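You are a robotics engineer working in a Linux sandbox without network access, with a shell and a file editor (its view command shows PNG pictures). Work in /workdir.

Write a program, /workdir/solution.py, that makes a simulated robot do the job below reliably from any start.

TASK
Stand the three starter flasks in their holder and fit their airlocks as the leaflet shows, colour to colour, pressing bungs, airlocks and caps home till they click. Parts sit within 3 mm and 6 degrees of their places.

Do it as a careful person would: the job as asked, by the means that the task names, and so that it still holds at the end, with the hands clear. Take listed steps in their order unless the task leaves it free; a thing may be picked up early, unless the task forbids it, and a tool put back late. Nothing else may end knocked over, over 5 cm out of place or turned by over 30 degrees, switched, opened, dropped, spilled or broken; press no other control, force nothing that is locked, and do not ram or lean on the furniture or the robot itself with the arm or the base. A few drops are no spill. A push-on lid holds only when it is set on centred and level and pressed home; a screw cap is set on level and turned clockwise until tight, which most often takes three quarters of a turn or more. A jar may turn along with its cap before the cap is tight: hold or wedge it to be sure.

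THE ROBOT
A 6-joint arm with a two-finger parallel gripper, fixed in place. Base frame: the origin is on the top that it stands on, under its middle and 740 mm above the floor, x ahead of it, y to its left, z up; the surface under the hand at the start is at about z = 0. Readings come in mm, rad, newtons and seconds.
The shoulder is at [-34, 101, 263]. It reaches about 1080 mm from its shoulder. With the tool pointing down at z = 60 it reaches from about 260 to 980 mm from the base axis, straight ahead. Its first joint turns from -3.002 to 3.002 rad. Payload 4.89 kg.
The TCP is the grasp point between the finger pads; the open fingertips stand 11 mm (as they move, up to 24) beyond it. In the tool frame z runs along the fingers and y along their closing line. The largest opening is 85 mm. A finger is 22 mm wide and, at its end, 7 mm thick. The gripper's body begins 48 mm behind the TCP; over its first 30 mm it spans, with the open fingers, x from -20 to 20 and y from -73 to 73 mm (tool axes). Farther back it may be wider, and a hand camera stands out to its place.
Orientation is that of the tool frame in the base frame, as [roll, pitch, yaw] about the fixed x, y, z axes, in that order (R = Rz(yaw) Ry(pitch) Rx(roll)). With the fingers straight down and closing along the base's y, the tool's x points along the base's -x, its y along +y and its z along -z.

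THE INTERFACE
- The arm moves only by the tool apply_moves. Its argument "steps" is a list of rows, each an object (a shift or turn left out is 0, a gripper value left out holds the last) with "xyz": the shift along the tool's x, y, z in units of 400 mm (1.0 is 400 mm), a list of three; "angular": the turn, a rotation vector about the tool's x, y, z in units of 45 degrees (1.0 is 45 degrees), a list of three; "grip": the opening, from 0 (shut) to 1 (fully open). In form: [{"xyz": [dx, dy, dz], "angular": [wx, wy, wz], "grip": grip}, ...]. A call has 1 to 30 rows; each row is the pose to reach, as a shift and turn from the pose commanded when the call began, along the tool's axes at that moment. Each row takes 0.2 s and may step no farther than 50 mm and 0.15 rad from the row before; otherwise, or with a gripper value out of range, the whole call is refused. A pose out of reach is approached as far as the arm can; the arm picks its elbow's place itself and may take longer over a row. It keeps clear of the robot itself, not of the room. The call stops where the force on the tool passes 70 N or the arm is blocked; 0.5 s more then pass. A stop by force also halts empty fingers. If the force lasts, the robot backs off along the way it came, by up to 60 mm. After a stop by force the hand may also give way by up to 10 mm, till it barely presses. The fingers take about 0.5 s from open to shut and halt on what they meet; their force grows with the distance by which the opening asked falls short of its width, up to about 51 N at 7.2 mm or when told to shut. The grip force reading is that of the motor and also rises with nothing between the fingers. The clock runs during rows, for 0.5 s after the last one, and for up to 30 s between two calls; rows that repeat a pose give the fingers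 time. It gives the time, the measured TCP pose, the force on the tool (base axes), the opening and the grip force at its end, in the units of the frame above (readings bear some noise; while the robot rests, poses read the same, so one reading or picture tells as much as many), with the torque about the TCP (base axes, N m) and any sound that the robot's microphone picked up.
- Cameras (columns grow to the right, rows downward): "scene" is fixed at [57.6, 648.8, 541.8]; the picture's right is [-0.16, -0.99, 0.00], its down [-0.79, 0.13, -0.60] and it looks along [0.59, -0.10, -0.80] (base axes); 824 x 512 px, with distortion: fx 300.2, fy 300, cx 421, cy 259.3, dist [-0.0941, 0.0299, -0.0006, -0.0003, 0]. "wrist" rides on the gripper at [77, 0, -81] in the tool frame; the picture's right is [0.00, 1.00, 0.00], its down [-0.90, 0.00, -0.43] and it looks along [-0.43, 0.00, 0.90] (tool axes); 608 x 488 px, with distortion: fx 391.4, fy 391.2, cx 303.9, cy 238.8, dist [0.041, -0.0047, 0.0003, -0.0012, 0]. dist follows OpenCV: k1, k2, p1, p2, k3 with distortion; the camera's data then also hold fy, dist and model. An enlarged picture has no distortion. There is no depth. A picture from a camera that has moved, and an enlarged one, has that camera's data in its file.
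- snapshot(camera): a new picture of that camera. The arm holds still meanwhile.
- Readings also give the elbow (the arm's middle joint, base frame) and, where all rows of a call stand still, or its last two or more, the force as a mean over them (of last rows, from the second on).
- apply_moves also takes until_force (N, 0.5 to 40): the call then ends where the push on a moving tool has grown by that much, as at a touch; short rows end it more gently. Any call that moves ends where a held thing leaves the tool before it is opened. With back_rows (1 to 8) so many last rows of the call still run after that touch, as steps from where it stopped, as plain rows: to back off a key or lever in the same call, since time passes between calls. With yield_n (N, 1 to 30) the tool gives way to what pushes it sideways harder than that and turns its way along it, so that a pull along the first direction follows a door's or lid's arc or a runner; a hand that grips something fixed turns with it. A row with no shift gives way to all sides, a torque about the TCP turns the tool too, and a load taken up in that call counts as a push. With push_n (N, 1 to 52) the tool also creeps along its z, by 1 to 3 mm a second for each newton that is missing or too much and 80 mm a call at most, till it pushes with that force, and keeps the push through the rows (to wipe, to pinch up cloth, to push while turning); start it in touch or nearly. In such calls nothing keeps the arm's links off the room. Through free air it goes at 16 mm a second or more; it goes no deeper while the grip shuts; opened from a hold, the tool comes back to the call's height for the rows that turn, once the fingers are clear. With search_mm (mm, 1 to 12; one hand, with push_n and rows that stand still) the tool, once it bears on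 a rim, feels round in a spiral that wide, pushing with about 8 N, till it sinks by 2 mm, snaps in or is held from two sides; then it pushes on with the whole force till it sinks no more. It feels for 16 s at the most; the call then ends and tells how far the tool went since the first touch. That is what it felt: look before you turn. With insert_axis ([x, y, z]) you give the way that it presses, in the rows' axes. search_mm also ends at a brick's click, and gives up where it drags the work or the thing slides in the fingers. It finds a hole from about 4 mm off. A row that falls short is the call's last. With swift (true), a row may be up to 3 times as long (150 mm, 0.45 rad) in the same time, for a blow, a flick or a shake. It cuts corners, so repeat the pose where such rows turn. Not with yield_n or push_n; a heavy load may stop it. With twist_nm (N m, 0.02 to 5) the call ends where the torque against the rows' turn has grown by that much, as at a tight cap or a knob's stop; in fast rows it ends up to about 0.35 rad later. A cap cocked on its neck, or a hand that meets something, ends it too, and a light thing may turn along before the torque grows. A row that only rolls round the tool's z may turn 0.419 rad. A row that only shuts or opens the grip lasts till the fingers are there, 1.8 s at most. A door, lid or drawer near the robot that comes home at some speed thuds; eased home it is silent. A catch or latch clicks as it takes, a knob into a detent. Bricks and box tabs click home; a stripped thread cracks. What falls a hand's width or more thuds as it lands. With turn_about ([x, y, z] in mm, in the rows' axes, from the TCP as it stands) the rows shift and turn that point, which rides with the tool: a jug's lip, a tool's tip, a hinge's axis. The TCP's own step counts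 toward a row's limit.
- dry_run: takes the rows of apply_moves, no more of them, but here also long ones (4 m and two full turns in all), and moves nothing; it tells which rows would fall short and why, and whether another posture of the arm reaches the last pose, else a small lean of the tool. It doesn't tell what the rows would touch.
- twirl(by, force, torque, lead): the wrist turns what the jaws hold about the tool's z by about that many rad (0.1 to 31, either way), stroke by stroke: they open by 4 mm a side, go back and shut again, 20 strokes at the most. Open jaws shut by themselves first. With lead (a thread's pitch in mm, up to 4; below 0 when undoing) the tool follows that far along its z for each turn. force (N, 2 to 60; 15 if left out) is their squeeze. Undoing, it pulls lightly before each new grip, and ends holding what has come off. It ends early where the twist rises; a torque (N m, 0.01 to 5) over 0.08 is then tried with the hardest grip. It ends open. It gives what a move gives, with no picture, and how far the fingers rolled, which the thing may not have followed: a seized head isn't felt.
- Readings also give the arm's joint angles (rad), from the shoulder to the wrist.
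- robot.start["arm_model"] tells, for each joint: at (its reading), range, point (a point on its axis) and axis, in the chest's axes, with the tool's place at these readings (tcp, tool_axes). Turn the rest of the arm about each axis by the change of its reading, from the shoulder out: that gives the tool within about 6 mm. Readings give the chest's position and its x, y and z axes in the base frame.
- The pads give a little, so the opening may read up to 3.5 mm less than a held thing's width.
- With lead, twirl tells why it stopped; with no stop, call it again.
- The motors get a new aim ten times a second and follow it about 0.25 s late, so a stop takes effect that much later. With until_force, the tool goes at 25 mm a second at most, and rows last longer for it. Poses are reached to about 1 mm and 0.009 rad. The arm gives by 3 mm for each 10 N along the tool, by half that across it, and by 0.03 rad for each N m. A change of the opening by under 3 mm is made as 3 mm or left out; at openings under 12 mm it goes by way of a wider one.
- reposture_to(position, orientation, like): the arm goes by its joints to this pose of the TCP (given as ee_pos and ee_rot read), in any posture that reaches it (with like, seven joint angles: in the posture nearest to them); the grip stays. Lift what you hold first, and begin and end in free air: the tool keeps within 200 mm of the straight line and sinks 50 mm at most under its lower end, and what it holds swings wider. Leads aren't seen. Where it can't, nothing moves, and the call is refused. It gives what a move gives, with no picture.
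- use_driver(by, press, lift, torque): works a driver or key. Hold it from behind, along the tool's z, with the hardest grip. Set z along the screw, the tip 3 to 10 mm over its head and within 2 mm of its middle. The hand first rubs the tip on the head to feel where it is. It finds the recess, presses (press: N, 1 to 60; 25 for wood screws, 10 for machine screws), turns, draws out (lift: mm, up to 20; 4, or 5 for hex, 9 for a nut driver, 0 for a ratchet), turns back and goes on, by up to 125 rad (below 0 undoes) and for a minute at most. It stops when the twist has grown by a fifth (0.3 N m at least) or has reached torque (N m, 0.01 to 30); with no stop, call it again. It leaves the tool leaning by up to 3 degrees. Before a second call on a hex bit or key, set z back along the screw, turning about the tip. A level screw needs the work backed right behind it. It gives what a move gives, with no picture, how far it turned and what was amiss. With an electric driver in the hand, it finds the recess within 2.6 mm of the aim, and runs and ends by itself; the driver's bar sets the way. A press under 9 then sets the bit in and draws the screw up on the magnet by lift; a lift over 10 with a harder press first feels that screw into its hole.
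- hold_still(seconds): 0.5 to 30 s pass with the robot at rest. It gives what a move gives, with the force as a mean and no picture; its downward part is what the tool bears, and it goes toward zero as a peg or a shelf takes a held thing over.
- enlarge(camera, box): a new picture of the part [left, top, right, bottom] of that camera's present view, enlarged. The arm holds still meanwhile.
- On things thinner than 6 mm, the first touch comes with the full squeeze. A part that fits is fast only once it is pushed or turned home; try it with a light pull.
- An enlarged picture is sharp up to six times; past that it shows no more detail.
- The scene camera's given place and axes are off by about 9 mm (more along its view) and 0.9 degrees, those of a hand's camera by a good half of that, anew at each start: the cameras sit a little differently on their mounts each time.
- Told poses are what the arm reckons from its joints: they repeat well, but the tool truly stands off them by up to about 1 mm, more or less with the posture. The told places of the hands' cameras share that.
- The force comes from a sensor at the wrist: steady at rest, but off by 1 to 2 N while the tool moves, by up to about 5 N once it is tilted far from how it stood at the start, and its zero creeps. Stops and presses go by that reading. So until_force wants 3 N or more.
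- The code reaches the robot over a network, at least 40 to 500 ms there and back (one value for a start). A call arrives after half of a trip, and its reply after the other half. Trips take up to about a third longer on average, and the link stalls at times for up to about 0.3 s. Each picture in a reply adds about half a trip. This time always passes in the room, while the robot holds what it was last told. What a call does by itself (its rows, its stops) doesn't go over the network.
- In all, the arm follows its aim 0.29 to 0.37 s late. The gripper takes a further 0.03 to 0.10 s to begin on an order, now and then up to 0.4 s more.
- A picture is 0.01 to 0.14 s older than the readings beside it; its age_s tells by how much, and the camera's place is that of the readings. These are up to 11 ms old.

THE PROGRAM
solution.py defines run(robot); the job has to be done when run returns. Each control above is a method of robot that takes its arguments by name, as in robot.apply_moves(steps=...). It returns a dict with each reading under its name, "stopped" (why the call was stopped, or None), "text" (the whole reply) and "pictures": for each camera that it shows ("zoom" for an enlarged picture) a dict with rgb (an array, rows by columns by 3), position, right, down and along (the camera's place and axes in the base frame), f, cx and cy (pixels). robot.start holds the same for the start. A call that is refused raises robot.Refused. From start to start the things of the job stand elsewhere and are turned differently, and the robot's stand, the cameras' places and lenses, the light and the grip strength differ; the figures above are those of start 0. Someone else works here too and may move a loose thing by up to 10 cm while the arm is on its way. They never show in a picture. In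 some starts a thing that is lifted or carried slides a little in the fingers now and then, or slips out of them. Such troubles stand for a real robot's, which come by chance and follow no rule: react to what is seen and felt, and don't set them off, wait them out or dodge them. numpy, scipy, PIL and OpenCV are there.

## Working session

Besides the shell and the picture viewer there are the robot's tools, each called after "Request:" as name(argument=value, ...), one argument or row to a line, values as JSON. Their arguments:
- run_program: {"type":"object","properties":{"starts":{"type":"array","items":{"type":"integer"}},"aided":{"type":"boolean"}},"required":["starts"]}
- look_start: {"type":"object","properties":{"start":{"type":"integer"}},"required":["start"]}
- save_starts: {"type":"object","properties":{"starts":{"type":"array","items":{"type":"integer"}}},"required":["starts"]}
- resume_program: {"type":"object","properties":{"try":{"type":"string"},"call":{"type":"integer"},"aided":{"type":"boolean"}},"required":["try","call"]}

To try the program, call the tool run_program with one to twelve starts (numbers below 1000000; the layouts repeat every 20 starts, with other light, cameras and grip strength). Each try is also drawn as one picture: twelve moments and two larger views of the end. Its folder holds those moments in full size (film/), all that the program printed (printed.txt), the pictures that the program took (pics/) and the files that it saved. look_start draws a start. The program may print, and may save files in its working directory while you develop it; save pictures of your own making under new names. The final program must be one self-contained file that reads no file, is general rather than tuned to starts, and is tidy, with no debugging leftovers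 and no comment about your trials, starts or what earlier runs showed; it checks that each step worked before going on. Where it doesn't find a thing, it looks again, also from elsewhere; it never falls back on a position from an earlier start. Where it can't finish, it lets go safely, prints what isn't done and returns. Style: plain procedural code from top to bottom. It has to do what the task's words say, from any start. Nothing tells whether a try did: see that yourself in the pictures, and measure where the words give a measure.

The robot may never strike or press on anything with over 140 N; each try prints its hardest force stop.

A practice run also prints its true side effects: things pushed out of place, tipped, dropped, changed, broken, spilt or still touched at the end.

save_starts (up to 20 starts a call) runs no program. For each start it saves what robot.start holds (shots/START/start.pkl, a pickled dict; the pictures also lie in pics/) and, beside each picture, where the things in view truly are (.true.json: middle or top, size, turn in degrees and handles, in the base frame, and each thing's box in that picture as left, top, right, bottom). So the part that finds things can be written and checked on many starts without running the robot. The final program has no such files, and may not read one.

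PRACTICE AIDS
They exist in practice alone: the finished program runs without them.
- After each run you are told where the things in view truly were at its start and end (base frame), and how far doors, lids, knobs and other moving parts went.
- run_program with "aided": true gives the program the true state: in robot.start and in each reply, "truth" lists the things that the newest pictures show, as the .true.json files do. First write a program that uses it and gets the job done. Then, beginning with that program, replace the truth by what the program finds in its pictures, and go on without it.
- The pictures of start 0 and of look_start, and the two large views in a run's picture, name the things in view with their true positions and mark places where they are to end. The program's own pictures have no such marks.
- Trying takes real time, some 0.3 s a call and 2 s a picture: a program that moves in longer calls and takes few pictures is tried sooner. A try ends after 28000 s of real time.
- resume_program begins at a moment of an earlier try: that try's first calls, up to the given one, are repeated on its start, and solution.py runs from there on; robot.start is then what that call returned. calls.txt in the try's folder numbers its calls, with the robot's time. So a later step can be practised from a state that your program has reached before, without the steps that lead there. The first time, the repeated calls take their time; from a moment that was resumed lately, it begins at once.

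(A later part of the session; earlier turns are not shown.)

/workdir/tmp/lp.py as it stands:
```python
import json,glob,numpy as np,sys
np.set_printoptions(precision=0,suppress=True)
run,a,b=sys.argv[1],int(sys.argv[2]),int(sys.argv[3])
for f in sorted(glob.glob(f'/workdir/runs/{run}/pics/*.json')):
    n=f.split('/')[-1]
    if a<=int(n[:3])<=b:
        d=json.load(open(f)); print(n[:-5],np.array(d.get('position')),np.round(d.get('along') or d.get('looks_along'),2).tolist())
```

Request:
run_program(
  starts=[2057,2060,2063],
)

```text
start 2057: the program ran to its end; ended at 627 s after 351 calls; force stops 0; side effects: none; picture: runs/127_start2057/film.png
truly, at the start (base frame, mm): red taped flask middle [-6.0, 394.0, 70.0], turned 9.0 degrees; white airlock bell middle [337.0, 773.0, 21.0], turned -2.0 degrees; yellow taped flask middle [129.0, 314.0, 70.0], turned 72.0 degrees; white airlock bell middle [174.0, 932.0, 21.0], turned -174.0 degrees; blue taped flask middle [-34.0, 225.0, 70.0], turned 94.0 degrees; white airlock bell middle [229.0, 754.0, 21.0], turned 131.0 degrees; red bung middle [169.0, 875.0, 16.0], turned 176.0 degrees; red banded airlock middle [58.0, 655.0, 17.0], turned 155.0 degrees; red dust cap middle [-22.0, 587.0, 6.0], turned -170.0 degrees; yellow bung middle [121.0, 803.0, 16.0], turned -29.0 degrees; yellow banded airlock middle [-41.0, 717.0, 17.0], turned 71.0 degrees; yellow dust cap middle [385.0, 655.0, 6.0], turned 56.0 degrees; blue bung middle [232.0, 452.0, 16.0], turned -45.0 degrees; blue banded airlock middle [-11.0, 496.0, 17.0], turned -22.0 degrees; blue dust cap middle [-200.0, 897.0, 6.0], turned 19.0 degrees; airlock leaflet middle [-191.0, 540.0, 133.0], turned 90.0 degrees
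truly, at the end (base frame, mm): red taped flask middle [143.0, 433.0, 76.0], turned -9.0 degrees; white airlock bell middle [139.0, 553.0, 188.0], turned -8.0 degrees; yellow taped flask middle [142.0, 544.0, 79.0], turned 17.0 degrees; white airlock bell middle [144.0, 434.0, 185.0], turned 86.0 degrees; blue taped flask middle [143.0, 648.0, 76.0], turned 9.0 degrees; white airlock bell middle [144.0, 649.0, 185.0], turned 126.0 degrees; red bung middle [143.0, 433.0, 142.0], turned 162.0 degrees; red banded airlock middle [143.0, 433.0, 177.0], turned 49.0 degrees; red dust cap middle [143.0, 433.0, 221.0], turned 153.0 degrees; yellow bung middle [140.0, 549.0, 145.0], turned -38.0 degrees; yellow banded airlock middle [138.0, 552.0, 180.0], turned 7.0 degrees; yellow dust cap middle [136.0, 555.0, 223.0], turned 72.0 degrees; blue bung middle [143.0, 648.0, 142.0], turned -52.0 degrees; blue banded airlock middle [143.0, 648.0, 177.0], turned -2.0 degrees; blue dust cap middle [143.0, 648.0, 221.0], turned 86.0 degrees
yellow flask: the fingers did not take it
All three flasks stand in the holder with their airlocks fitted.
The yellow flask leans by 5.2 degrees in its pocket; its middle is 4.5 mm off its place.

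start 2060: the program ran to its end; ended at 550 s after 353 calls; force stops 0; side effects: none; picture: runs/127_start2060/film.png
truly, at the start (base frame, mm): red taped flask middle [358.0, 443.0, 70.0], turned -66.0 degrees; white airlock bell middle [355.0, 734.0, 21.0], turned -94.0 degrees; yellow taped flask middle [48.0, 234.0, 70.0], turned -85.0 degrees; white airlock bell middle [190.0, 725.0, 21.0], turned 113.0 degrees; blue taped flask middle [355.0, 239.0, 70.0], turned -109.0 degrees; white airlock bell middle [253.0, 834.0, 21.0], turned 175.0 degrees; red bung middle [307.0, 884.0, 16.0], turned -151.0 degrees; red banded airlock middle [29.0, 585.0, 17.0], turned -156.0 degrees; red dust cap middle [117.0, 710.0, 6.0], turned 88.0 degrees; yellow bung middle [126.0, 875.0, 16.0], turned -176.0 degrees; yellow banded airlock middle [68.0, 433.0, 17.0], turned -171.0 degrees; yellow dust cap middle [182.0, 780.0, 6.0], turned -75.0 degrees; blue bung middle [91.0, 615.0, 16.0], turned -131.0 degrees; blue banded airlock middle [197.0, 611.0, 25.0], turned -57.0 degrees; blue dust cap middle [193.0, 851.0, 6.0], turned 75.0 degrees; airlock stand middle [28.0, 795.0, 18.0], turned 90.0 degrees
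truly, at the end (base frame, mm): red taped flask middle [193.0, 383.0, 76.0], turned -61.0 degrees; white airlock bell middle [194.0, 599.0, 185.0], turned -90.0 degrees; yellow taped flask middle [191.0, 493.0, 78.0], turned -31.0 degrees; white airlock bell middle [185.0, 500.0, 187.0], turned 129.0 degrees; blue taped flask middle [193.0, 598.0, 76.0], turned -59.0 degrees; white airlock bell middle [192.0, 383.0, 185.0], turned 166.0 degrees; red bung middle [193.0, 383.0, 142.0], turned -54.0 degrees; red banded airlock middle [193.0, 383.0, 177.0], turned 29.0 degrees; red dust cap middle [193.0, 383.0, 221.0], turned 64.0 degrees; yellow bung middle [188.0, 497.0, 144.0], turned 165.0 degrees; yellow banded airlock middle [186.0, 499.0, 179.0], turned -27.0 degrees; yellow dust cap middle [184.0, 502.0, 223.0], turned -98.0 degrees; blue bung middle [193.0, 598.0, 142.0], turned -142.0 degrees; blue banded airlock middle [193.0, 598.0, 177.0], turned -32.0 degrees; blue dust cap middle [193.0, 598.0, 221.0], turned 68.0 degrees
All three flasks stand in the holder with their airlocks fitted.
The yellow flask leans by 4.6 degrees in its pocket; its middle is 4.2 mm off its place.

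start 2063: the program ran to its end; ended at 625 s after 357 calls; force stops 0; side effects: none; picture: runs/127_start2063/film.png
truly, at the start (base frame, mm): red taped flask middle [322.0, 475.0, 70.0], turned -90.0 degrees; white airlock bell middle [324.0, 753.0, 21.0], turned 43.0 degrees; yellow taped flask middle [42.0, 406.0, 70.0], turned 128.0 degrees; white airlock bell middle [95.0, 698.0, 21.0], turned 109.0 degrees; blue taped flask middle [75.0, 220.0, 70.0], turned -52.0 degrees; white airlock bell middle [342.0, 707.0, 21.0], turned -31.0 degrees; red bung middle [134.0, 807.0, 16.0], turned -111.0 degrees; red banded airlock middle [-160.0, 856.0, 17.0], turned 125.0 degrees; red dust cap middle [84.0, 532.0, 6.0], turned 19.0 degrees; yellow bung middle [237.0, 810.0, 16.0], turned 20.0 degrees; yellow banded airlock middle [-12.0, 569.0, 17.0], turned 172.0 degrees; yellow dust cap middle [368.0, 625.0, 6.0], turned 26.0 degrees; blue bung middle [149.0, 720.0, 16.0], turned -104.0 degrees; blue banded airlock middle [193.0, 609.0, 25.0], turned -94.0 degrees; blue dust cap middle [110.0, 879.0, 6.0], turned 166.0 degrees
truly, at the end (base frame, mm): red taped flask middle [192.0, 383.0, 76.0], turned -88.0 degrees; white airlock bell middle [193.0, 599.0, 185.0], turned 32.0 degrees; yellow taped flask middle [192.0, 494.0, 79.0], turned 128.0 degrees; white airlock bell middle [192.0, 383.0, 185.0], turned 112.0 degrees; blue taped flask middle [193.0, 598.0, 76.0], turned -145.0 degrees; white airlock bell middle [186.0, 500.0, 187.0], turned -19.0 degrees; red bung middle [192.0, 383.0, 142.0], turned -143.0 degrees; red banded airlock middle [192.0, 383.0, 177.0], turned 37.0 degrees; red dust cap middle [192.0, 383.0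, 221.0], turned -12.0 degrees; yellow bung middle [188.0, 498.0, 144.0], turned 14.0 degrees; yellow banded airlock middle [186.0, 500.0, 179.0], turned -39.0 degrees; yellow dust cap middle [184.0, 503.0, 223.0], turned 33.0 degrees; blue bung middle [193.0, 598.0, 142.0], turned -112.0 degrees; blue banded airlock middle [193.0, 598.0, 177.0], turned 7.0 degrees; blue dust cap middle [193.0, 598.0, 221.0], turned 151.0 degrees; airlock leaflet middle [-141.0, 490.0, 133.0], turned 90.0 degrees
All three flasks stand in the holder with their airlocks fitted.
The yellow flask leans by 4.6 degrees in its pocket; its middle is 5.3 mm off its place.
```

```bash
cd /workdir; cmp solution.py tmp/final_127.py && echo same; for r in 2057 2060 2063; do echo == $r; cat runs/122_start$r/printed.txt | head -8; done; sed -n 26,34p runs/122_start2057/calls.txt | cut -c1-140; sed -n 58,66p runs/122_start2060/calls.txt | cut -c1-140; sed -n 194,206p runs/122_start2063/calls.txt | cut -c1-140
```

```text
same
== 2057
blue flask: the arm was stopped on its way (stopped in row 1: the held thing left the tool; the commanded pose is now the measured one)
blue flask: it was not found
blue flask: it was not found
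blue flask: it was not found
blue flask: it was not found
blue flask: it was not found
blue flask: it was not found
blue flask: it was not found
== 2060
yellow flask: the arm was stopped on its way (stopped in row 5: the held thing left the tool; the commanded pose is now the measured one)
yellow flask: the fingers met something
yellow flask: the fingers did not take it
yellow flask: the fingers did not take it
yellow flask: the fingers did not take it
yellow flask: the fingers did not take it
Not done: yellow flask, yellow bung, yellow airlock, yellow bell, yellow cap
== 2063
blue bung: the fingers did not take it
red airlock: it did not click
red airlock: it did not click
red airlock: it did not click
red airlock: it did not click
red airlock: it did not click
red airlock: it did not click
red airlock: it did not click
26 76.7 s apply_moves
27 78.0 s apply_moves
28 79.5 s apply_moves
29 83.7 s apply_moves
30 83.9 s snapshot
31 86.5 s apply_moves
32 86.7 s snapshot
33 96.3 s apply_moves
34 96.5 s snapshot
58 129.2 s apply_moves
59 130.8 s apply_moves
60 132.1 s apply_moves
61 134.3 s apply_moves
62 134.4 s snapshot
63 136.9 s apply_moves
64 137.0 s snapshot
65 148.0 s apply_moves
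66 150.5 s apply_moves
194 378.6 s apply_moves
195 381.0 s apply_moves
196 382.9 s apply_moves
197 384.4 s apply_moves
198 391.7 s apply_moves
199 392.0 s snapshot
200 393.5 s apply_moves
201 393.7 s snapshot
202 395.2 s apply_moves
203 397.5 s apply_moves
204 398.6 s apply_moves
205 399.6 s apply_moves
206 400.8 s apply_moves
```

Request:
resume_program(
  try="122_start2057",
  call=30,
)

```text
start 2057: the program ran to its end; ended at 763 s after 388 calls; force stops 0; side effects: none; picture: runs/128_start2057/film.png
truly, at the start (base frame, mm): red taped flask middle [-6.0, 394.0, 70.0], turned 9.0 degrees; white airlock bell middle [337.0, 773.0, 21.0], turned -2.0 degrees; yellow taped flask middle [129.0, 314.0, 70.0], turned 72.0 degrees; white airlock bell middle [174.0, 932.0, 21.0], turned -174.0 degrees; blue taped flask middle [-34.0, 225.0, 70.0], turned 94.0 degrees; white airlock bell middle [229.0, 754.0, 21.0], turned 131.0 degrees; red bung middle [169.0, 875.0, 16.0], turned 176.0 degrees; red banded airlock middle [58.0, 655.0, 17.0], turned 155.0 degrees; red dust cap middle [-22.0, 587.0, 6.0], turned -170.0 degrees; yellow bung middle [121.0, 803.0, 16.0], turned -29.0 degrees; yellow banded airlock middle [-41.0, 717.0, 17.0], turned 71.0 degrees; yellow dust cap middle [385.0, 655.0, 6.0], turned 56.0 degrees; blue bung middle [232.0, 452.0, 16.0], turned -45.0 degrees; blue banded airlock middle [-11.0, 496.0, 17.0], turned -22.0 degrees; blue dust cap middle [-200.0, 897.0, 6.0], turned 19.0 degrees; airlock leaflet middle [-191.0, 540.0, 133.0], turned 90.0 degrees
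truly, at the end (base frame, mm): red taped flask middle [143.0, 433.0, 76.0], turned -9.0 degrees; white airlock bell middle [137.0, 552.0, 187.0], turned 4.0 degrees; yellow taped flask middle [142.0, 544.0, 78.0], turned -9.0 degrees; white airlock bell middle [138.0, 647.0, 186.0], turned -64.0 degrees; blue taped flask middle [141.0, 648.0, 77.0], turned 65.0 degrees; white airlock bell middle [144.0, 433.0, 185.0], turned 129.0 degrees; red bung middle [143.0, 433.0, 142.0], turned 153.0 degrees; red banded airlock middle [143.0, 433.0, 177.0], turned 47.0 degrees; red dust cap middle [143.0, 433.0, 221.0], turned 153.0 degrees; yellow bung middle [139.0, 548.0, 144.0], turned -35.0 degrees; yellow banded airlock middle [137.0, 550.0, 179.0], turned 1.0 degrees; yellow dust cap middle [136.0, 553.0, 223.0], turned 64.0 degrees; blue bung middle [140.0, 647.0, 143.0], turned -52.0 degrees; blue banded airlock middle [139.0, 646.0, 178.0], turned -4.0 degrees; blue dust cap middle [138.0, 646.0, 222.0], turned 86.0 degrees; airlock leaflet middle [-191.0, 540.0, 133.0], turned 90.0 degrees
yellow cap: it did not go in
All three flasks stand in the holder with their airlocks fitted.
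The yellow flask leans by 4.5 degrees in its pocket; its middle is 4.7 mm off its place.
```

Request:
resume_program(
  try="122_start2060",
  call=62,
)

```text
start 2060: the program ran to its end; ended at 820 s after 419 calls; force stops 0; side effects: none; picture: runs/129_start2060/film.png
truly, at the start (base frame, mm): red taped flask middle [358.0, 443.0, 70.0], turned -66.0 degrees; white airlock bell middle [355.0, 734.0, 21.0], turned -94.0 degrees; yellow taped flask middle [48.0, 234.0, 70.0], turned -85.0 degrees; white airlock bell middle [190.0, 725.0, 21.0], turned 113.0 degrees; blue taped flask middle [355.0, 239.0, 70.0], turned -109.0 degrees; white airlock bell middle [253.0, 834.0, 21.0], turned 175.0 degrees; red bung middle [307.0, 884.0, 16.0], turned -151.0 degrees; red banded airlock middle [29.0, 585.0, 17.0], turned -156.0 degrees; red dust cap middle [117.0, 710.0, 6.0], turned 88.0 degrees; yellow bung middle [126.0, 875.0, 16.0], turned -176.0 degrees; yellow banded airlock middle [68.0, 433.0, 17.0], turned -171.0 degrees; yellow dust cap middle [182.0, 780.0, 6.0], turned -75.0 degrees; blue bung middle [91.0, 615.0, 16.0], turned -131.0 degrees; blue banded airlock middle [197.0, 611.0, 25.0], turned -57.0 degrees; blue dust cap middle [193.0, 851.0, 6.0], turned 75.0 degrees; airlock stand middle [28.0, 795.0, 18.0], turned 90.0 degrees
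truly, at the end (base frame, mm): red taped flask middle [192.0, 383.0, 76.0], turned -65.0 degrees; white airlock bell middle [193.0, 597.0, 185.0], turned -70.0 degrees; yellow taped flask middle [192.0, 494.0, 78.0], turned -99.0 degrees; white airlock bell middle [188.0, 502.0, 187.0], turned 108.0 degrees; blue taped flask middle [193.0, 598.0, 76.0], turned -58.0 degrees; white airlock bell middle [192.0, 385.0, 185.0], turned 176.0 degrees; red bung middle [192.0, 383.0, 142.0], turned 123.0 degrees; red banded airlock middle [192.0, 383.0, 177.0], turned 128.0 degrees; red dust cap middle [192.0, 383.0, 221.0], turned 64.0 degrees; yellow bung middle [190.0, 499.0, 144.0], turned 169.0 degrees; yellow banded airlock middle [189.0, 501.0, 179.0], turned -178.0 degrees; yellow dust cap middle [187.0, 504.0, 223.0], turned -104.0 degrees; blue bung middle [193.0, 598.0, 142.0], turned -138.0 degrees; blue banded airlock middle [193.0, 598.0, 177.0], turned -60.0 degrees; blue dust cap middle [193.0, 598.0, 221.0], turned 68.0 degrees
yellow flask: there is no room to take it
All three flasks stand in the holder with their airlocks fitted.
The yellow flask leans by 4.7 degrees in its pocket; its middle is 5.2 mm off its place.
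```

```bash
cd /workdir; python tmp/lp.py 128_start2057 300 390 2>&1 | cut -c1-160 | tail -40; tail -75 runs/128_start2057/calls.txt | awk '{printf "%s:%s:%s ", $1,$2,substr($4,1,4)}'
```

```text
301_wrist [ 91. 635. 413.] [0.25, 0.07, -0.97]
303_wrist [127. 642. 414.] [0.16, 0.03, -0.99]
304_zoom [127. 642. 414.] [0.16, 0.04, -0.99]
316_wrist [132. 637. 413.] [-0.05, 0.12, -0.99]
317_zoom [132. 637. 413.] [-0.05, 0.12, -0.99]
319_wrist [386. 715. 207.] [-0.26, 0.34, -0.9]
325_wrist [190. 509. 384.] [-0.27, 0.24, -0.93]
340_wrist [187. 512. 408.] [-0.27, 0.24, -0.93]
342_wrist [132. 568. 416.] [-0.05, -0.0, -1.0]
343_zoom [132. 568. 416.] [-0.05, -0.0, -1.0]
345_wrist [285. 703. 207.] [-0.3, 0.31, -0.9]
351_wrist [192. 374. 376.] [-0.27, 0.34, -0.9]
368_wrist [190. 372. 399.] [-0.26, 0.35, -0.9]
370_wrist [150. 421. 414.] [-0.12, 0.11, -0.99]
371_zoom [150. 421. 414.] [-0.12, 0.11, -0.99]
373_wrist [-94. 818. 133.] [-0.6, 0.46, -0.65]
379_wrist [228. 699. 333.] [-0.64, -0.37, -0.67]
390_wrist [253. 712. 352.] [-0.64, -0.37, -0.67]
344:650.1:appl 345:651.2:appl 346:652.4:appl 347:654.2:appl 348:654.5:snap 349:657.2:appl 350:657.4:snap 351:658.9:appl 352:661.1:appl 353:662.3:appl 354:663.8:appl 355:667.5:appl 356:667.8:snap 357:670.2:appl 358:672.2:appl 359:673.8:appl 360:675.5:appl 361:677.1:appl 362:678.7:appl 363:680.4:appl 364:682.0:appl 365:683.7:appl 366:685.3:appl 367:687.0:appl 368:688.6:appl 369:690.2:appl 370:691.6:appl 371:692.7:appl 372:693.0:snap 373:694.7:appl 374:696.6:appl 375:698.1:appl 376:699.8:appl 377:701.5:appl 378:703.1:appl 379:704.8:appl 380:706.4:appl 381:708.2:appl 382:709.9:appl 383:711.5:appl 384:713.2:appl 385:714.9:appl 386:715.9:appl 387:717.1:appl 388:718.9:appl 389:719.2:snap 390:722.6:appl 391:722.9:snap 392:724.5:appl 393:726.7:appl 394:728.5:appl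 395:730.0:appl 396:733.1:appl 397:733.4:snap 398:735.1:appl 399:737.1:appl 400:739.0:appl 401:740.1:appl 402:741.1:appl 403:742.1:appl 404:743.2:appl 405:744.2:appl 406:745.4:appl 407:747.3:appl 408:747.5:snap 409:750.5:appl 410:750.8:snap 411:753.3:appl 412:753.5:snap 413:755.8:appl 414:756.1:snap 415:759.2:appl 416:759.4:snap 417:762.4:appl 418:762.7:snap 
```

View /workdir/runs/128_start2057/film.png

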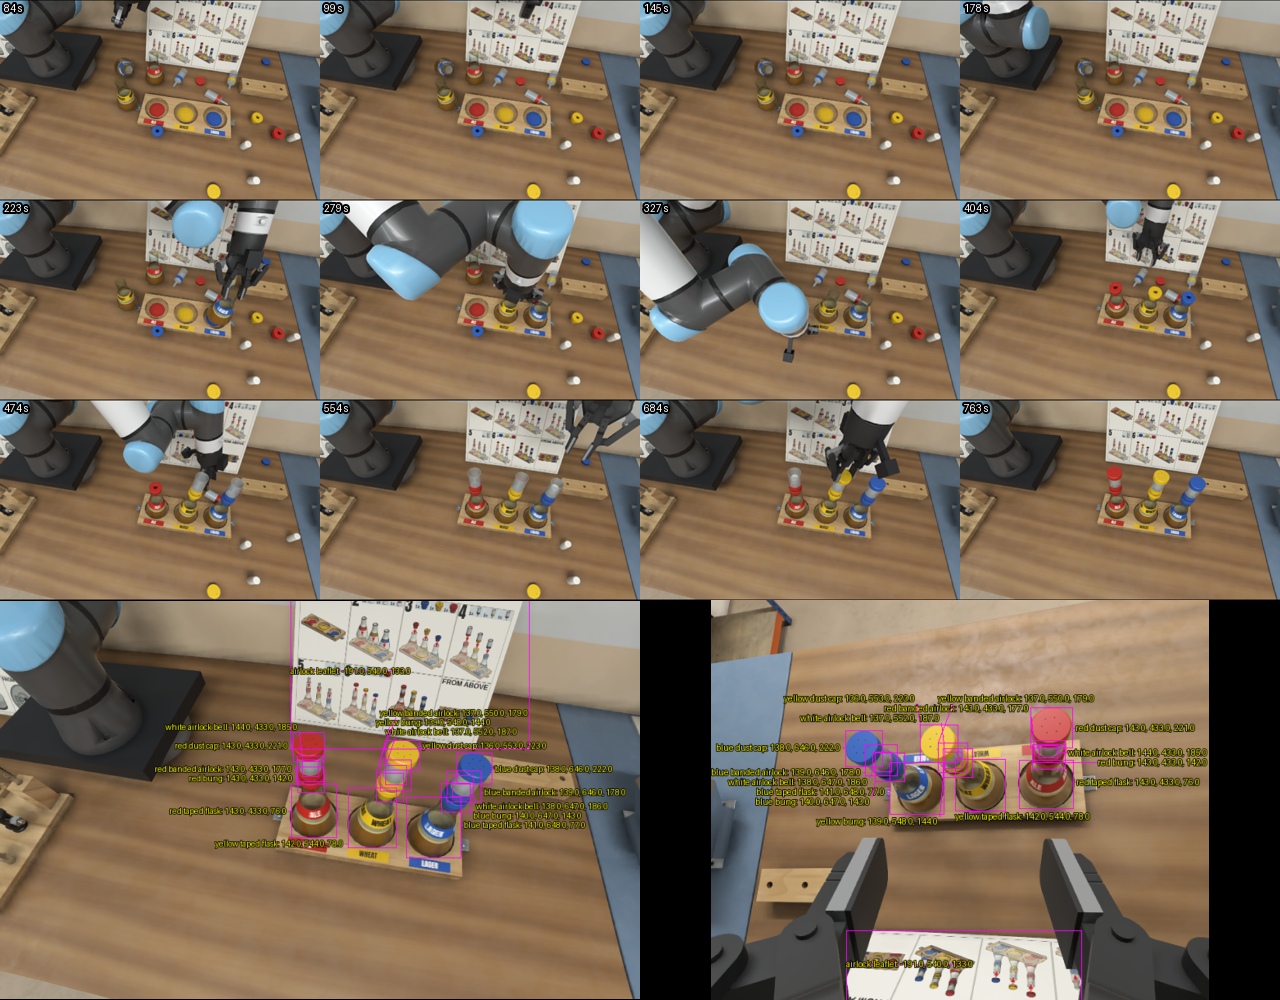

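Request:
run_program(
  starts=[2064,2065,2066,2067,2068,2069,2070,2071,2072,2073],
)

```text
start 2064: the program ran to its end; ended at 608 s after 382 calls; force stops 0; side effects: none; picture: runs/130_start2064/film.png
truly, at the start (base frame, mm): red taped flask middle [1006.0, -309.0, 70.0], turned -111.0 degrees; white airlock bell middle [372.0, -313.0, 21.0], turned -36.0 degrees; yellow taped flask middle [838.0, -378.0, 70.0], turned -21.0 degrees; white airlock bell middle [405.0, -500.0, 21.0], turned 10.0 degrees; blue taped flask middle [1009.0, -155.0, 70.0], turned -78.0 degrees; white airlock bell middle [573.0, -280.0, 21.0], turned -109.0 degrees; red bung middle [526.0, -82.0, 16.0], turned 104.0 degrees; red banded airlock middle [471.0, -206.0, 17.0], turned 95.0 degrees; red dust cap middle [479.0, -286.0, 6.0], turned 59.0 degrees; yellow bung middle [733.0, -380.0, 16.0], turned -132.0 degrees; yellow banded airlock middle [659.0, -248.0, 25.0], turned -127.0 degrees; yellow dust cap middle [635.0, -88.0, 6.0], turned 29.0 degrees; blue bung middle [724.0, -70.0, 16.0], turned -85.0 degrees; blue banded airlock middle [448.0, -367.0, 17.0], turned -107.0 degrees; blue dust cap middle [391.0, -573.0, 6.0], turned 86.0 degrees; airlock stand middle [455.0, -422.0, 18.0], turned -180.0 degrees
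truly, at the end (base frame, mm): red taped flask middle [868.0, -257.0, 76.0], turned -60.0 degrees; white airlock bell middle [653.0, -258.0, 185.0], turned 2.0 degrees; yellow taped flask middle [757.0, -259.0, 79.0], turned -36.0 degrees; white airlock bell middle [869.0, -256.0, 185.0], turned 59.0 degrees; blue taped flask middle [652.0, -258.0, 76.0], turned 168.0 degrees; white airlock bell middle [749.0, -265.0, 187.0], turned -126.0 degrees; red bung middle [868.0, -257.0, 142.0], turned 97.0 degrees; red banded airlock middle [868.0, -257.0, 177.0], turned 117.0 degrees; red dust cap middle [868.0, -257.0, 221.0], turned 82.0 degrees; yellow bung middle [753.0, -263.0, 144.0], turned -131.0 degrees; yellow banded airlock middle [751.0, -265.0, 179.0], turned 132.0 degrees; yellow dust cap middle [748.0, -268.0, 223.0], turned 22.0 degrees; blue bung middle [652.0, -258.0, 142.0], turned -99.0 degrees; blue banded airlock middle [652.0, -258.0, 177.0], turned 176.0 degrees; blue dust cap middle [652.0, -258.0, 221.0], turned 117.0 degrees
All three flasks stand in the holder with their airlocks fitted.
The yellow flask leans by 5.1 degrees in its pocket; its middle is 4.8 mm off its place.

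start 2065: the program ran to its end; ended at 583 s after 357 calls; force stops 0; side effects: none; picture: runs/130_start2065/film.png
truly, at the start (base frame, mm): red taped flask middle [297.0, 402.0, 70.0], turned -56.0 degrees; white airlock bell middle [-8.0, 566.0, 21.0], turned -46.0 degrees; yellow taped flask middle [118.0, 262.0, 70.0], turned -157.0 degrees; white airlock bell middle [65.0, 748.0, 21.0], turned 70.0 degrees; blue taped flask middle [-8.0, 421.0, 70.0], turned 117.0 degrees; white airlock bell middle [302.0, 834.0, 21.0], turned -63.0 degrees; red bung middle [29.0, 681.0, 16.0], turned -51.0 degrees; red banded airlock middle [-194.0, 830.0, 17.0], turned 83.0 degrees; red dust cap middle [82.0, 860.0, 6.0], turned 173.0 degrees; yellow bung middle [186.0, 769.0, 16.0], turned 157.0 degrees; yellow banded airlock middle [-87.0, 781.0, 17.0], turned -169.0 degrees; yellow dust cap middle [-49.0, 683.0, 6.0], turned 126.0 degrees; blue bung middle [223.0, 917.0, 16.0], turned 133.0 degrees; blue banded airlock middle [123.0, 881.0, 17.0], turned -139.0 degrees; blue dust cap middle [276.0, 711.0, 6.0], turned 80.0 degrees; airlock leaflet middle [-195.0, 521.0, 133.0], turned 90.0 degrees
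truly, at the end (base frame, mm): red taped flask middle [144.0, 431.0, 76.0], turned -19.0 degrees; white airlock bell middle [143.0, 431.0, 185.0], turned -62.0 degrees; yellow taped flask middle [142.0, 544.0, 78.0], turned 126.0 degrees; white airlock bell middle [137.0, 552.0, 187.0], turned 50.0 degrees; blue taped flask middle [143.0, 647.0, 76.0], turned 99.0 degrees; white airlock bell middle [143.0, 648.0, 185.0], turned -54.0 degrees; red bung middle [144.0, 431.0, 142.0], turned -73.0 degrees; red banded airlock middle [144.0, 431.0, 177.0], turned 44.0 degrees; red dust cap middle [144.0, 431.0, 221.0], turned -149.0 degrees; yellow bung middle [139.0, 548.0, 144.0], turned 160.0 degrees; yellow banded airlock middle [138.0, 551.0, 179.0], turned -13.0 degrees; yellow dust cap middle [136.0, 554.0, 223.0], turned 133.0 degrees; blue bung middle [143.0, 647.0, 142.0], turned 73.0 degrees; blue banded airlock middle [143.0, 647.0, 177.0], turned 5.0 degrees; blue dust cap middle [143.0, 647.0, 221.0], turned 87.0 degrees
yellow flask: the fingers did not take it
All three flasks stand in the holder with their airlocks fitted.
The yellow flask leans by 4.3 degrees in its pocket; its middle is 5.0 mm off its place.

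start 2066: the program ran to its end; ended at 600 s after 345 calls; force stops 0; side effects: none; picture: runs/130_start2066/film.png
truly, at the start (base frame, mm): red taped flask middle [333.0, 206.0, 70.0], turned 11.0 degrees; white airlock bell middle [-22.0, 423.0, 21.0], turned -48.0 degrees; yellow taped flask middle [24.0, 334.0, 70.0], turned 62.0 degrees; white airlock bell middle [192.0, 873.0, 21.0], turned 149.0 degrees; blue taped flask middle [287.0, 358.0, 70.0], turned -100.0 degrees; white airlock bell middle [35.0, 720.0, 21.0], turned 130.0 degrees; red bung middle [204.0, 798.0, 16.0], turned -149.0 degrees; red banded airlock middle [125.0, 655.0, 26.0], turned -53.0 degrees; red dust cap middle [293.0, 503.0, 6.0], turned -152.0 degrees; yellow bung middle [327.0, 653.0, 16.0], turned 158.0 degrees; yellow banded airlock middle [30.0, 650.0, 17.0], turned 78.0 degrees; yellow dust cap middle [7.0, 558.0, 6.0], turned 113.0 degrees; blue bung middle [90.0, 796.0, 16.0], turned 156.0 degrees; blue banded airlock middle [-49.0, 657.0, 17.0], turned -154.0 degrees; blue dust cap middle [-98.0, 870.0, 6.0], turned 167.0 degrees; airlock leaflet middle [-193.0, 525.0, 133.0], turned 90.0 degrees
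truly, at the end (base frame, mm): red taped flask middle [143.0, 433.0, 76.0], turned -15.0 degrees; white airlock bell middle [143.0, 433.0, 185.0], turned -76.0 degrees; yellow taped flask middle [142.0, 544.0, 78.0], turned 104.0 degrees; white airlock bell middle [143.0, 649.0, 185.0], turned 144.0 degrees; blue taped flask middle [143.0, 649.0, 76.0], turned -80.0 degrees; white airlock bell middle [137.0, 551.0, 187.0], turned 89.0 degrees; red bung middle [143.0, 433.0, 142.0], turned -157.0 degrees; red banded airlock middle [143.0, 433.0, 177.0], turned 40.0 degrees; red dust cap middle [143.0, 433.0, 221.0], turned -144.0 degrees; yellow bung middle [139.0, 548.0, 144.0], turned 174.0 degrees; yellow banded airlock middle [137.0, 550.0, 179.0], turned -127.0 degrees; yellow dust cap middle [135.0, 553.0, 223.0], turned 84.0 degrees; blue bung middle [143.0, 649.0, 142.0], turned 149.0 degrees; blue banded airlock middle [143.0, 649.0, 177.0], turned -18.0 degrees; blue dust cap middle [143.0, 649.0, 221.0], turned 144.0 degrees
All three flasks stand in the holder with their airlocks fitted.
The yellow flask leans by 4.7 degrees in its pocket; its middle is 4.9 mm off its place.

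start 2067: the program ran to its end; ended at 617 s after 353 calls; force stops 0; side effects: none; picture: runs/130_start2067/film.png
truly, at the start (base frame, mm): red taped flask middle [281.0, 426.0, 70.0], turned 117.0 degrees; white airlock bell middle [317.0, 689.0, 21.0], turned -64.0 degrees; yellow taped flask middle [107.0, 292.0, 70.0], turned 91.0 degrees; white airlock bell middle [211.0, 817.0, 21.0], turned -80.0 degrees; blue taped flask middle [-5.0, 458.0, 70.0], turned 36.0 degrees; red bung middle [230.0, 573.0, 17.0], turned -34.0 degrees; red banded airlock middle [292.0, 773.0, 17.0], turned 173.0 degrees; red dust cap middle [-3.0, 696.0, 6.0], turned 165.0 degrees; yellow bung middle [25.0, 980.0, 16.0], turned -142.0 degrees; yellow banded airlock middle [-118.0, 904.0, 17.0], turned 152.0 degrees; yellow dust cap middle [109.0, 761.0, 6.0], turned -109.0 degrees; blue bung middle [95.0, 886.0, 16.0], turned 71.0 degrees; blue banded airlock middle [18.0, 599.0, 17.0], turned -93.0 degrees; blue dust cap middle [116.0, 964.0, 6.0], turned -55.0 degrees
truly, at the end (base frame, mm): red taped flask middle [143.0, 432.0, 76.0], turned 131.0 degrees; white airlock bell middle [143.0, 648.0, 185.0], turned -52.0 degrees; yellow taped flask middle [142.0, 544.0, 78.0], turned 14.0 degrees; white airlock bell middle [143.0, 432.0, 185.0], turned -93.0 degrees; blue taped flask middle [143.0, 648.0, 76.0], turned 34.0 degrees; white airlock bell middle [136.0, 552.0, 187.0], turned 69.0 degrees; red bung middle [143.0, 432.0, 142.0], turned -3.0 degrees; red banded airlock middle [143.0, 432.0, 177.0], turned -34.0 degrees; red dust cap middle [143.0, 432.0, 221.0], turned 119.0 degrees; yellow bung middle [139.0, 548.0, 144.0],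 turned -80.0 degrees; yellow banded airlock middle [137.0, 550.0, 179.0], turned 15.0 degrees; yellow dust cap middle [135.0, 553.0, 223.0], turned -124.0 degrees; blue bung middle [143.0, 648.0, 142.0], turned 69.0 degrees; blue banded airlock middle [143.0, 648.0, 177.0], turned 164.0 degrees; blue dust cap middle [143.0, 648.0, 221.0], turned -6.0 degrees
blue cap: the fingers did not take it
All three flasks stand in the holder with their airlocks fitted.
The yellow flask leans by 4.7 degrees in its pocket; its middle is 4.4 mm off its place.

start 2068: the program ran to its end; ended at 555 s after 356 calls; force stops 0; side effects: none; picture: runs/130_start2068/film.png
truly, at the start (base frame, mm): red taped flask middle [380.0, 250.0, 70.0], turned 128.0 degrees; white airlock bell middle [459.0, 624.0, 21.0], turned -138.0 degrees; yellow taped flask middle [367.0, 503.0, 70.0], turned -70.0 degrees; white airlock bell middle [254.0, 796.0, 21.0], turned -71.0 degrees; blue taped flask middle [162.0, 291.0, 70.0], turned 110.0 degrees; white airlock bell middle [156.0, 526.0, 21.0], turned -86.0 degrees; red bung middle [140.0, 661.0, 16.0], turned 129.0 degrees; red banded airlock middle [-9.0, 883.0, 17.0], turned 166.0 degrees; red dust cap middle [62.0, 650.0, 6.0], turned 88.0 degrees; yellow bung middle [469.0, 899.0, 16.0], turned 46.0 degrees; yellow banded airlock middle [161.0, 779.0, 17.0], turned 161.0 degrees; yellow dust cap middle [413.0, 823.0, 6.0], turned -69.0 degrees; blue bung middle [83.0, 494.0, 16.0], turned -35.0 degrees; blue banded airlock middle [422.0, 728.0, 17.0], turned -93.0 degrees; blue dust cap middle [376.0, 642.0, 6.0], turned 82.0 degrees; airlock leaflet middle [-80.0, 572.0, 133.0], turned 89.0 degrees
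truly, at the end (base frame, mm): red taped flask middle [244.0, 433.0, 76.0], turned 155.0 degrees; white airlock bell middle [243.0, 648.0, 185.0], turned -116.0 degrees; yellow taped flask middle [242.0, 544.0, 78.0], turned -53.0 degrees; white airlock bell middle [237.0, 551.0, 187.0], turned -63.0 degrees; blue taped flask middle [243.0, 648.0, 76.0], turned 32.0 degrees; white airlock bell middle [243.0, 433.0, 185.0], turned -144.0 degrees; red bung middle [244.0, 433.0, 142.0], turned 107.0 degrees; red banded airlock middle [244.0, 433.0, 177.0], turned 39.0 degrees; red dust cap middle [244.0, 433.0, 221.0], turned 57.0 degrees; yellow bung middle [239.0, 548.0, 144.0], turned 127.0 degrees; yellow banded airlock middle [238.0, 551.0, 179.0], turned -23.0 degrees; yellow dust cap middle [236.0, 554.0, 223.0], turned -68.0 degrees; blue bung middle [243.0, 648.0, 142.0], turned -42.0 degrees; blue banded airlock middle [243.0, 648.0, 177.0], turned 6.0 degrees; blue dust cap middle [243.0, 648.0, 221.0], turned 89.0 degrees
All three flasks stand in the holder with their airlocks fitted.
The yellow flask leans by 4.6 degrees in its pocket; its middle is 3.9 mm off its place.

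start 2069: the program ran to its end; ended at 573 s after 342 calls; force stops 0; side effects: none; picture: runs/130_start2069/film.png
truly, at the start (base frame, mm): red taped flask middle [904.0, -85.0, 70.0], turned -175.0 degrees; white airlock bell middle [525.0, -476.0, 21.0], turned -167.0 degrees; yellow taped flask middle [1037.0, -117.0, 70.0], turned 100.0 degrees; white airlock bell middle [748.0, -169.0, 21.0], turned -38.0 degrees; blue taped flask middle [1069.0, -354.0, 70.0], turned -149.0 degrees; white airlock bell middle [501.0, -253.0, 21.0], turned -67.0 degrees; red bung middle [653.0, -303.0, 16.0], turned 33.0 degrees; red banded airlock middle [484.0, -562.0, 17.0], turned -3.0 degrees; red dust cap middle [665.0, -598.0, 6.0], turned -126.0 degrees; yellow bung middle [699.0, -95.0, 16.0], turned 103.0 degrees; yellow banded airlock middle [717.0, -383.0, 17.0], turned -153.0 degrees; yellow dust cap middle [847.0, -357.0, 6.0], turned 3.0 degrees; blue bung middle [552.0, -53.0, 16.0], turned -100.0 degrees; blue banded airlock middle [924.0, -418.0, 17.0], turned 167.0 degrees; blue dust cap middle [555.0, -344.0, 6.0], turned 172.0 degrees; grain hopper middle [315.0, -322.0, 50.0], turned -90.0 degrees
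truly, at the end (base frame, mm): red taped flask middle [968.0, -257.0, 76.0], turned -59.0 degrees; white airlock bell middle [967.0, -257.0, 185.0], turned 135.0 degrees; yellow taped flask middle [856.0, -259.0, 79.0], turned 14.0 degrees; white airlock bell middle [752.0, -258.0, 185.0], turned -51.0 degrees; blue taped flask middle [752.0, -258.0, 76.0], turned -54.0 degrees; white airlock bell middle [847.0, -266.0, 187.0], turned -57.0 degrees; red bung middle [968.0, -257.0, 142.0], turned -72.0 degrees; red banded airlock middle [968.0, -257.0, 177.0], turned 134.0 degrees; red dust cap middle [968.0, -257.0, 221.0], turned -73.0 degrees; yellow bung middle [852.0, -262.0, 144.0], turned 94.0 degrees; yellow banded airlock middle [850.0, -264.0, 179.0], turned 114.0 degrees; yellow dust cap middle [847.0, -266.0, 223.0], turned 19.0 degrees; blue bung middle [752.0, -258.0, 142.0], turned -109.0 degrees; blue banded airlock middle [752.0, -258.0, 177.0], turned 130.0 degrees; blue dust cap middle [752.0, -258.0, 221.0], turned -173.0 degrees
All three flasks stand in the holder with their airlocks fitted.
The yellow flask leans by 4.6 degrees in its pocket; its middle is 5.1 mm off its place.

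start 2070: the program ran to its end; ended at 509 s after 322 calls; force stops 0; side effects: none; picture: runs/130_start2070/film.png
truly, at the start (base frame, mm): red taped flask middle [304.0, 443.0, 70.0], turned 93.0 degrees; white airlock bell middle [-56.0, 524.0, 21.0], turned 15.0 degrees; yellow taped flask middle [12.0, 327.0, 70.0], turned -66.0 degrees; white airlock bell middle [258.0, 526.0, 21.0], turned 175.0 degrees; blue taped flask middle [134.0, 177.0, 70.0], turned -128.0 degrees; white airlock bell middle [202.0, 786.0, 21.0], turned 157.0 degrees; red bung middle [105.0, 769.0, 16.0], turned -169.0 degrees; red banded airlock middle [-27.0, 973.0, 17.0], turned 84.0 degrees; red dust cap middle [-21.0, 625.0, 6.0], turned -84.0 degrees; yellow bung middle [313.0, 661.0, 16.0], turned -79.0 degrees; yellow banded airlock middle [2.0, 537.0, 17.0], turned -3.0 degrees; yellow dust cap middle [408.0, 827.0, 6.0], turned -82.0 degrees; blue bung middle [64.0, 659.0, 16.0], turned 140.0 degrees; blue banded airlock middle [308.0, 764.0, 17.0], turned -62.0 degrees; blue dust cap middle [234.0, 907.0, 6.0], turned 92.0 degrees; airlock leaflet middle [-191.0, 473.0, 133.0], turned 88.0 degrees
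truly, at the end (base frame, mm): red taped flask middle [144.0, 432.0, 76.0], turned 105.0 degrees; white airlock bell middle [144.0, 433.0, 185.0], turned -8.0 degrees; yellow taped flask middle [141.0, 544.0, 78.0], turned -166.0 degrees; white airlock bell middle [143.0, 648.0, 185.0], turned -177.0 degrees; blue taped flask middle [143.0, 648.0, 76.0], turned -56.0 degrees; white airlock bell middle [136.0, 550.0, 187.0], turned 152.0 degrees; red bung middle [144.0, 432.0, 142.0], turned -176.0 degrees; red banded airlock middle [144.0, 432.0, 177.0], turned -13.0 degrees; red dust cap middle [144.0, 432.0, 221.0], turned -130.0 degrees; yellow bung middle [138.0, 548.0, 144.0], turned -67.0 degrees; yellow banded airlock middle [137.0, 550.0, 179.0], turned -1.0 degrees; yellow dust cap middle [135.0, 552.0, 223.0], turned -75.0 degrees; blue bung middle [143.0, 648.0, 142.0], turned 132.0 degrees; blue banded airlock middle [143.0, 648.0, 177.0], turned 14.0 degrees; blue dust cap middle [143.0, 648.0, 221.0], turned 137.0 degrees; airlock leaflet middle [-191.0, 473.0, 133.0], turned 88.0 degrees
All three flasks stand in the holder with their airlocks fitted.
The yellow flask leans by 4.5 degrees in its pocket; its middle is 4.7 mm off its place.

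start 2071: the program ran to its end; ended at 612 s after 369 calls; force stops 0; side effects: none; picture: runs/130_start2071/film.png
truly, at the start (base frame, mm): red taped flask middle [346.0, 290.0, 70.0], turned 133.0 degrees; white airlock bell middle [424.0, 857.0, 21.0], turned -48.0 degrees; yellow taped flask middle [209.0, 281.0, 70.0], turned -107.0 degrees; white airlock bell middle [358.0, 523.0, 21.0], turned 24.0 degrees; blue taped flask middle [91.0, 414.0, 70.0], turned -64.0 degrees; white airlock bell middle [147.0, 758.0, 21.0], turned 144.0 degrees; red bung middle [275.0, 769.0, 16.0], turned 56.0 degrees; red banded airlock middle [299.0, 847.0, 17.0], turned 89.0 degrees; red dust cap middle [491.0, 767.0, 6.0], turned -154.0 degrees; yellow bung middle [128.0, 697.0, 16.0], turned -120.0 degrees; yellow banded airlock middle [242.0, 538.0, 26.0], turned -23.0 degrees; yellow dust cap middle [194.0, 846.0, 6.0], turned -81.0 degrees; blue bung middle [263.0, 942.0, 16.0], turned 147.0 degrees; blue banded airlock middle [167.0, 626.0, 24.0], turned 104.0 degrees; blue dust cap middle [407.0, 655.0, 6.0], turned -141.0 degrees
truly, at the end (base frame, mm): red taped flask middle [244.0, 432.0, 76.0], turned 152.0 degrees; white airlock bell middle [238.0, 550.0, 187.0], turned 25.0 degrees; yellow taped flask middle [242.0, 544.0, 78.0], turned -166.0 degrees; white airlock bell middle [242.0, 647.0, 185.0], turned 57.0 degrees; blue taped flask middle [243.0, 648.0, 76.0], turned -99.0 degrees; white airlock bell middle [244.0, 433.0, 185.0], turned 148.0 degrees; red bung middle [244.0, 432.0, 142.0], turned 43.0 degrees; red banded airlock middle [244.0, 432.0, 177.0], turned 38.0 degrees; red dust cap middle [244.0, 432.0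, 221.0], turned -154.0 degrees; yellow bung middle [239.0, 548.0, 144.0], turned -133.0 degrees; yellow banded airlock middle [237.0, 550.0, 179.0], turned -156.0 degrees; yellow dust cap middle [235.0, 553.0, 223.0], turned -59.0 degrees; blue bung middle [243.0, 648.0, 142.0], turned 53.0 degrees; blue banded airlock middle [243.0, 648.0, 177.0], turned 7.0 degrees; blue dust cap middle [243.0, 648.0, 221.0], turned -134.0 degrees
All three flasks stand in the holder with their airlocks fitted.
The yellow flask leans by 4.4 degrees in its pocket; its middle is 5.8 mm off its place.

start 2072: the program ran to its end; ended at 622 s after 345 calls; force stops 0; side effects: none; picture: runs/130_start2072/film.png
truly, at the start (base frame, mm): red taped flask middle [379.0, -129.0, 70.0], turned -18.0 degrees; white airlock bell middle [247.0, -755.0, 21.0], turned 67.0 degrees; yellow taped flask middle [389.0, -364.0, 70.0], turned -9.0 degrees; white airlock bell middle [555.0, -692.0, 21.0], turned 112.0 degrees; blue taped flask middle [109.0, -275.0, 70.0], turned 76.0 degrees; white airlock bell middle [360.0, -470.0, 21.0], turned 0.0 degrees; red bung middle [501.0, -645.0, 16.0], turned 103.0 degrees; red banded airlock middle [215.0, -705.0, 17.0], turned -89.0 degrees; red dust cap middle [374.0, -264.0, 6.0], turned -159.0 degrees; yellow bung middle [218.0, -599.0, 16.0], turned -172.0 degrees; yellow banded airlock middle [414.0, -496.0, 17.0], turned -34.0 degrees; yellow dust cap middle [298.0, -605.0, 6.0], turned -103.0 degrees; blue bung middle [93.0, -720.0, 16.0], turned 92.0 degrees; blue banded airlock middle [327.0, -710.0, 17.0], turned -108.0 degrees; blue dust cap middle [113.0, -420.0, 6.0], turned 2.0 degrees; airlock leaflet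 middle [592.0, -291.0, 133.0], turned -88.0 degrees
truly, at the end (base frame, mm): red taped flask middle [258.0, -232.0, 76.0], turned 46.0 degrees; white airlock bell middle [258.0, -448.0, 185.0], turned 72.0 degrees; yellow taped flask middle [260.0, -343.0, 78.0], turned -31.0 degrees; white airlock bell middle [265.0, -349.0, 187.0], turned 86.0 degrees; blue taped flask middle [257.0, -448.0, 76.0], turned 81.0 degrees; white airlock bell middle [258.0, -233.0, 185.0], turned 6.0 degrees; red bung middle [258.0, -232.0, 142.0], turned -159.0 degrees; red banded airlock middle [258.0, -232.0, 177.0], turned 6.0 degrees; red dust cap middle [258.0, -232.0, 221.0], turned -166.0 degrees; yellow bung middle [263.0, -347.0, 144.0], turned -163.0 degrees; yellow banded airlock middle [265.0, -349.0, 179.0], turned -153.0 degrees; yellow dust cap middle [268.0, -351.0, 223.0], turned -136.0 degrees; blue bung middle [257.0, -448.0, 142.0], turned 108.0 degrees; blue banded airlock middle [257.0, -448.0, 177.0], turned -113.0 degrees; blue dust cap middle [257.0, -448.0, 221.0], turned 31.0 degrees; airlock leaflet middle [592.0, -291.0, 133.0], turned -88.0 degrees
blue cap: it did not go in
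All three flasks stand in the holder with their airlocks fitted.
The yellow flask leans by 4.7 degrees in its pocket; its middle is 4.4 mm off its place.

start 2073: the program ran to its end; ended at 873 s after 529 calls; force stops 0; side effects: none; picture: runs/130_start2073/film.png
truly, at the start (base frame, mm): red taped flask middle [454.0, -373.0, 70.0], turned 126.0 degrees; white airlock bell middle [853.0, -164.0, 21.0], turned 16.0 degrees; yellow taped flask middle [347.0, -58.0, 70.0], turned 53.0 degrees; white airlock bell middle [583.0, -59.0, 21.0], turned -167.0 degrees; blue taped flask middle [249.0, -245.0, 70.0], turned -23.0 degrees; white airlock bell middle [861.0, -274.0, 21.0], turned 100.0 degrees; red bung middle [680.0, -389.0, 16.0], turned 139.0 degrees; red banded airlock middle [658.0, -45.0, 17.0], turned -41.0 degrees; red dust cap middle [663.0, -299.0, 6.0], turned -72.0 degrees; yellow bung middle [824.0, -409.0, 16.0], turned 103.0 degrees; yellow banded airlock middle [691.0, -133.0, 17.0], turned 74.0 degrees; yellow dust cap middle [779.0, -340.0, 6.0], turned 35.0 degrees; blue bung middle [728.0, -211.0, 16.0], turned -170.0 degrees; blue banded airlock middle [806.0, -90.0, 17.0], turned 172.0 degrees; blue dust cap middle [841.0, 59.0, 6.0], turned -59.0 degrees; airlock leaflet middle [487.0, 129.0, 133.0], turned -4.0 degrees
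truly, at the end (base frame, mm): red taped flask middle [382.0, -192.0, 76.0], turned 131.0 degrees; white airlock bell middle [502.0, -187.0, 187.0], turned 7.0 degrees; yellow taped flask middle [494.0, -192.0, 78.0], turned 126.0 degrees; white airlock bell middle [382.0, -191.0, 185.0], turned 48.0 degrees; blue taped flask middle [599.0, -193.0, 76.0], turned -56.0 degrees; white airlock bell middle [599.0, -193.0, 185.0], turned 102.0 degrees; red bung middle [382.0, -192.0, 142.0], turned -173.0 degrees; red banded airlock middle [382.0, -192.0, 177.0], turned -141.0 degrees; red dust cap middle [382.0, -192.0, 221.0], turned -65.0 degrees; yellow bung middle [498.0, -189.0, 144.0], turned 105.0 degrees; yellow banded airlock middle [500.0, -187.0, 179.0], turned -102.0 degrees; yellow dust cap middle [503.0, -186.0, 223.0], turned 35.0 degrees; blue bung middle [599.0, -193.0, 142.0], turned -178.0 degrees; blue banded airlock middle [599.0, -193.0, 177.0], turned -135.0 degrees; blue dust cap middle [598.0, -189.0, 226.0], turned -36.0 degrees
blue cap: it is not on its seat
blue cap: it was not found
blue cap: it was not found
blue cap: it was not found
blue cap: it was not found
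blue cap: it was not found
blue cap: it was not found
blue cap: it was not found
blue cap: it was not found
blue cap: it was not found
Not done: blue cap
The yellow flask leans by 4.5 degrees in its pocket; its middle is 5.0 mm off its place.
```

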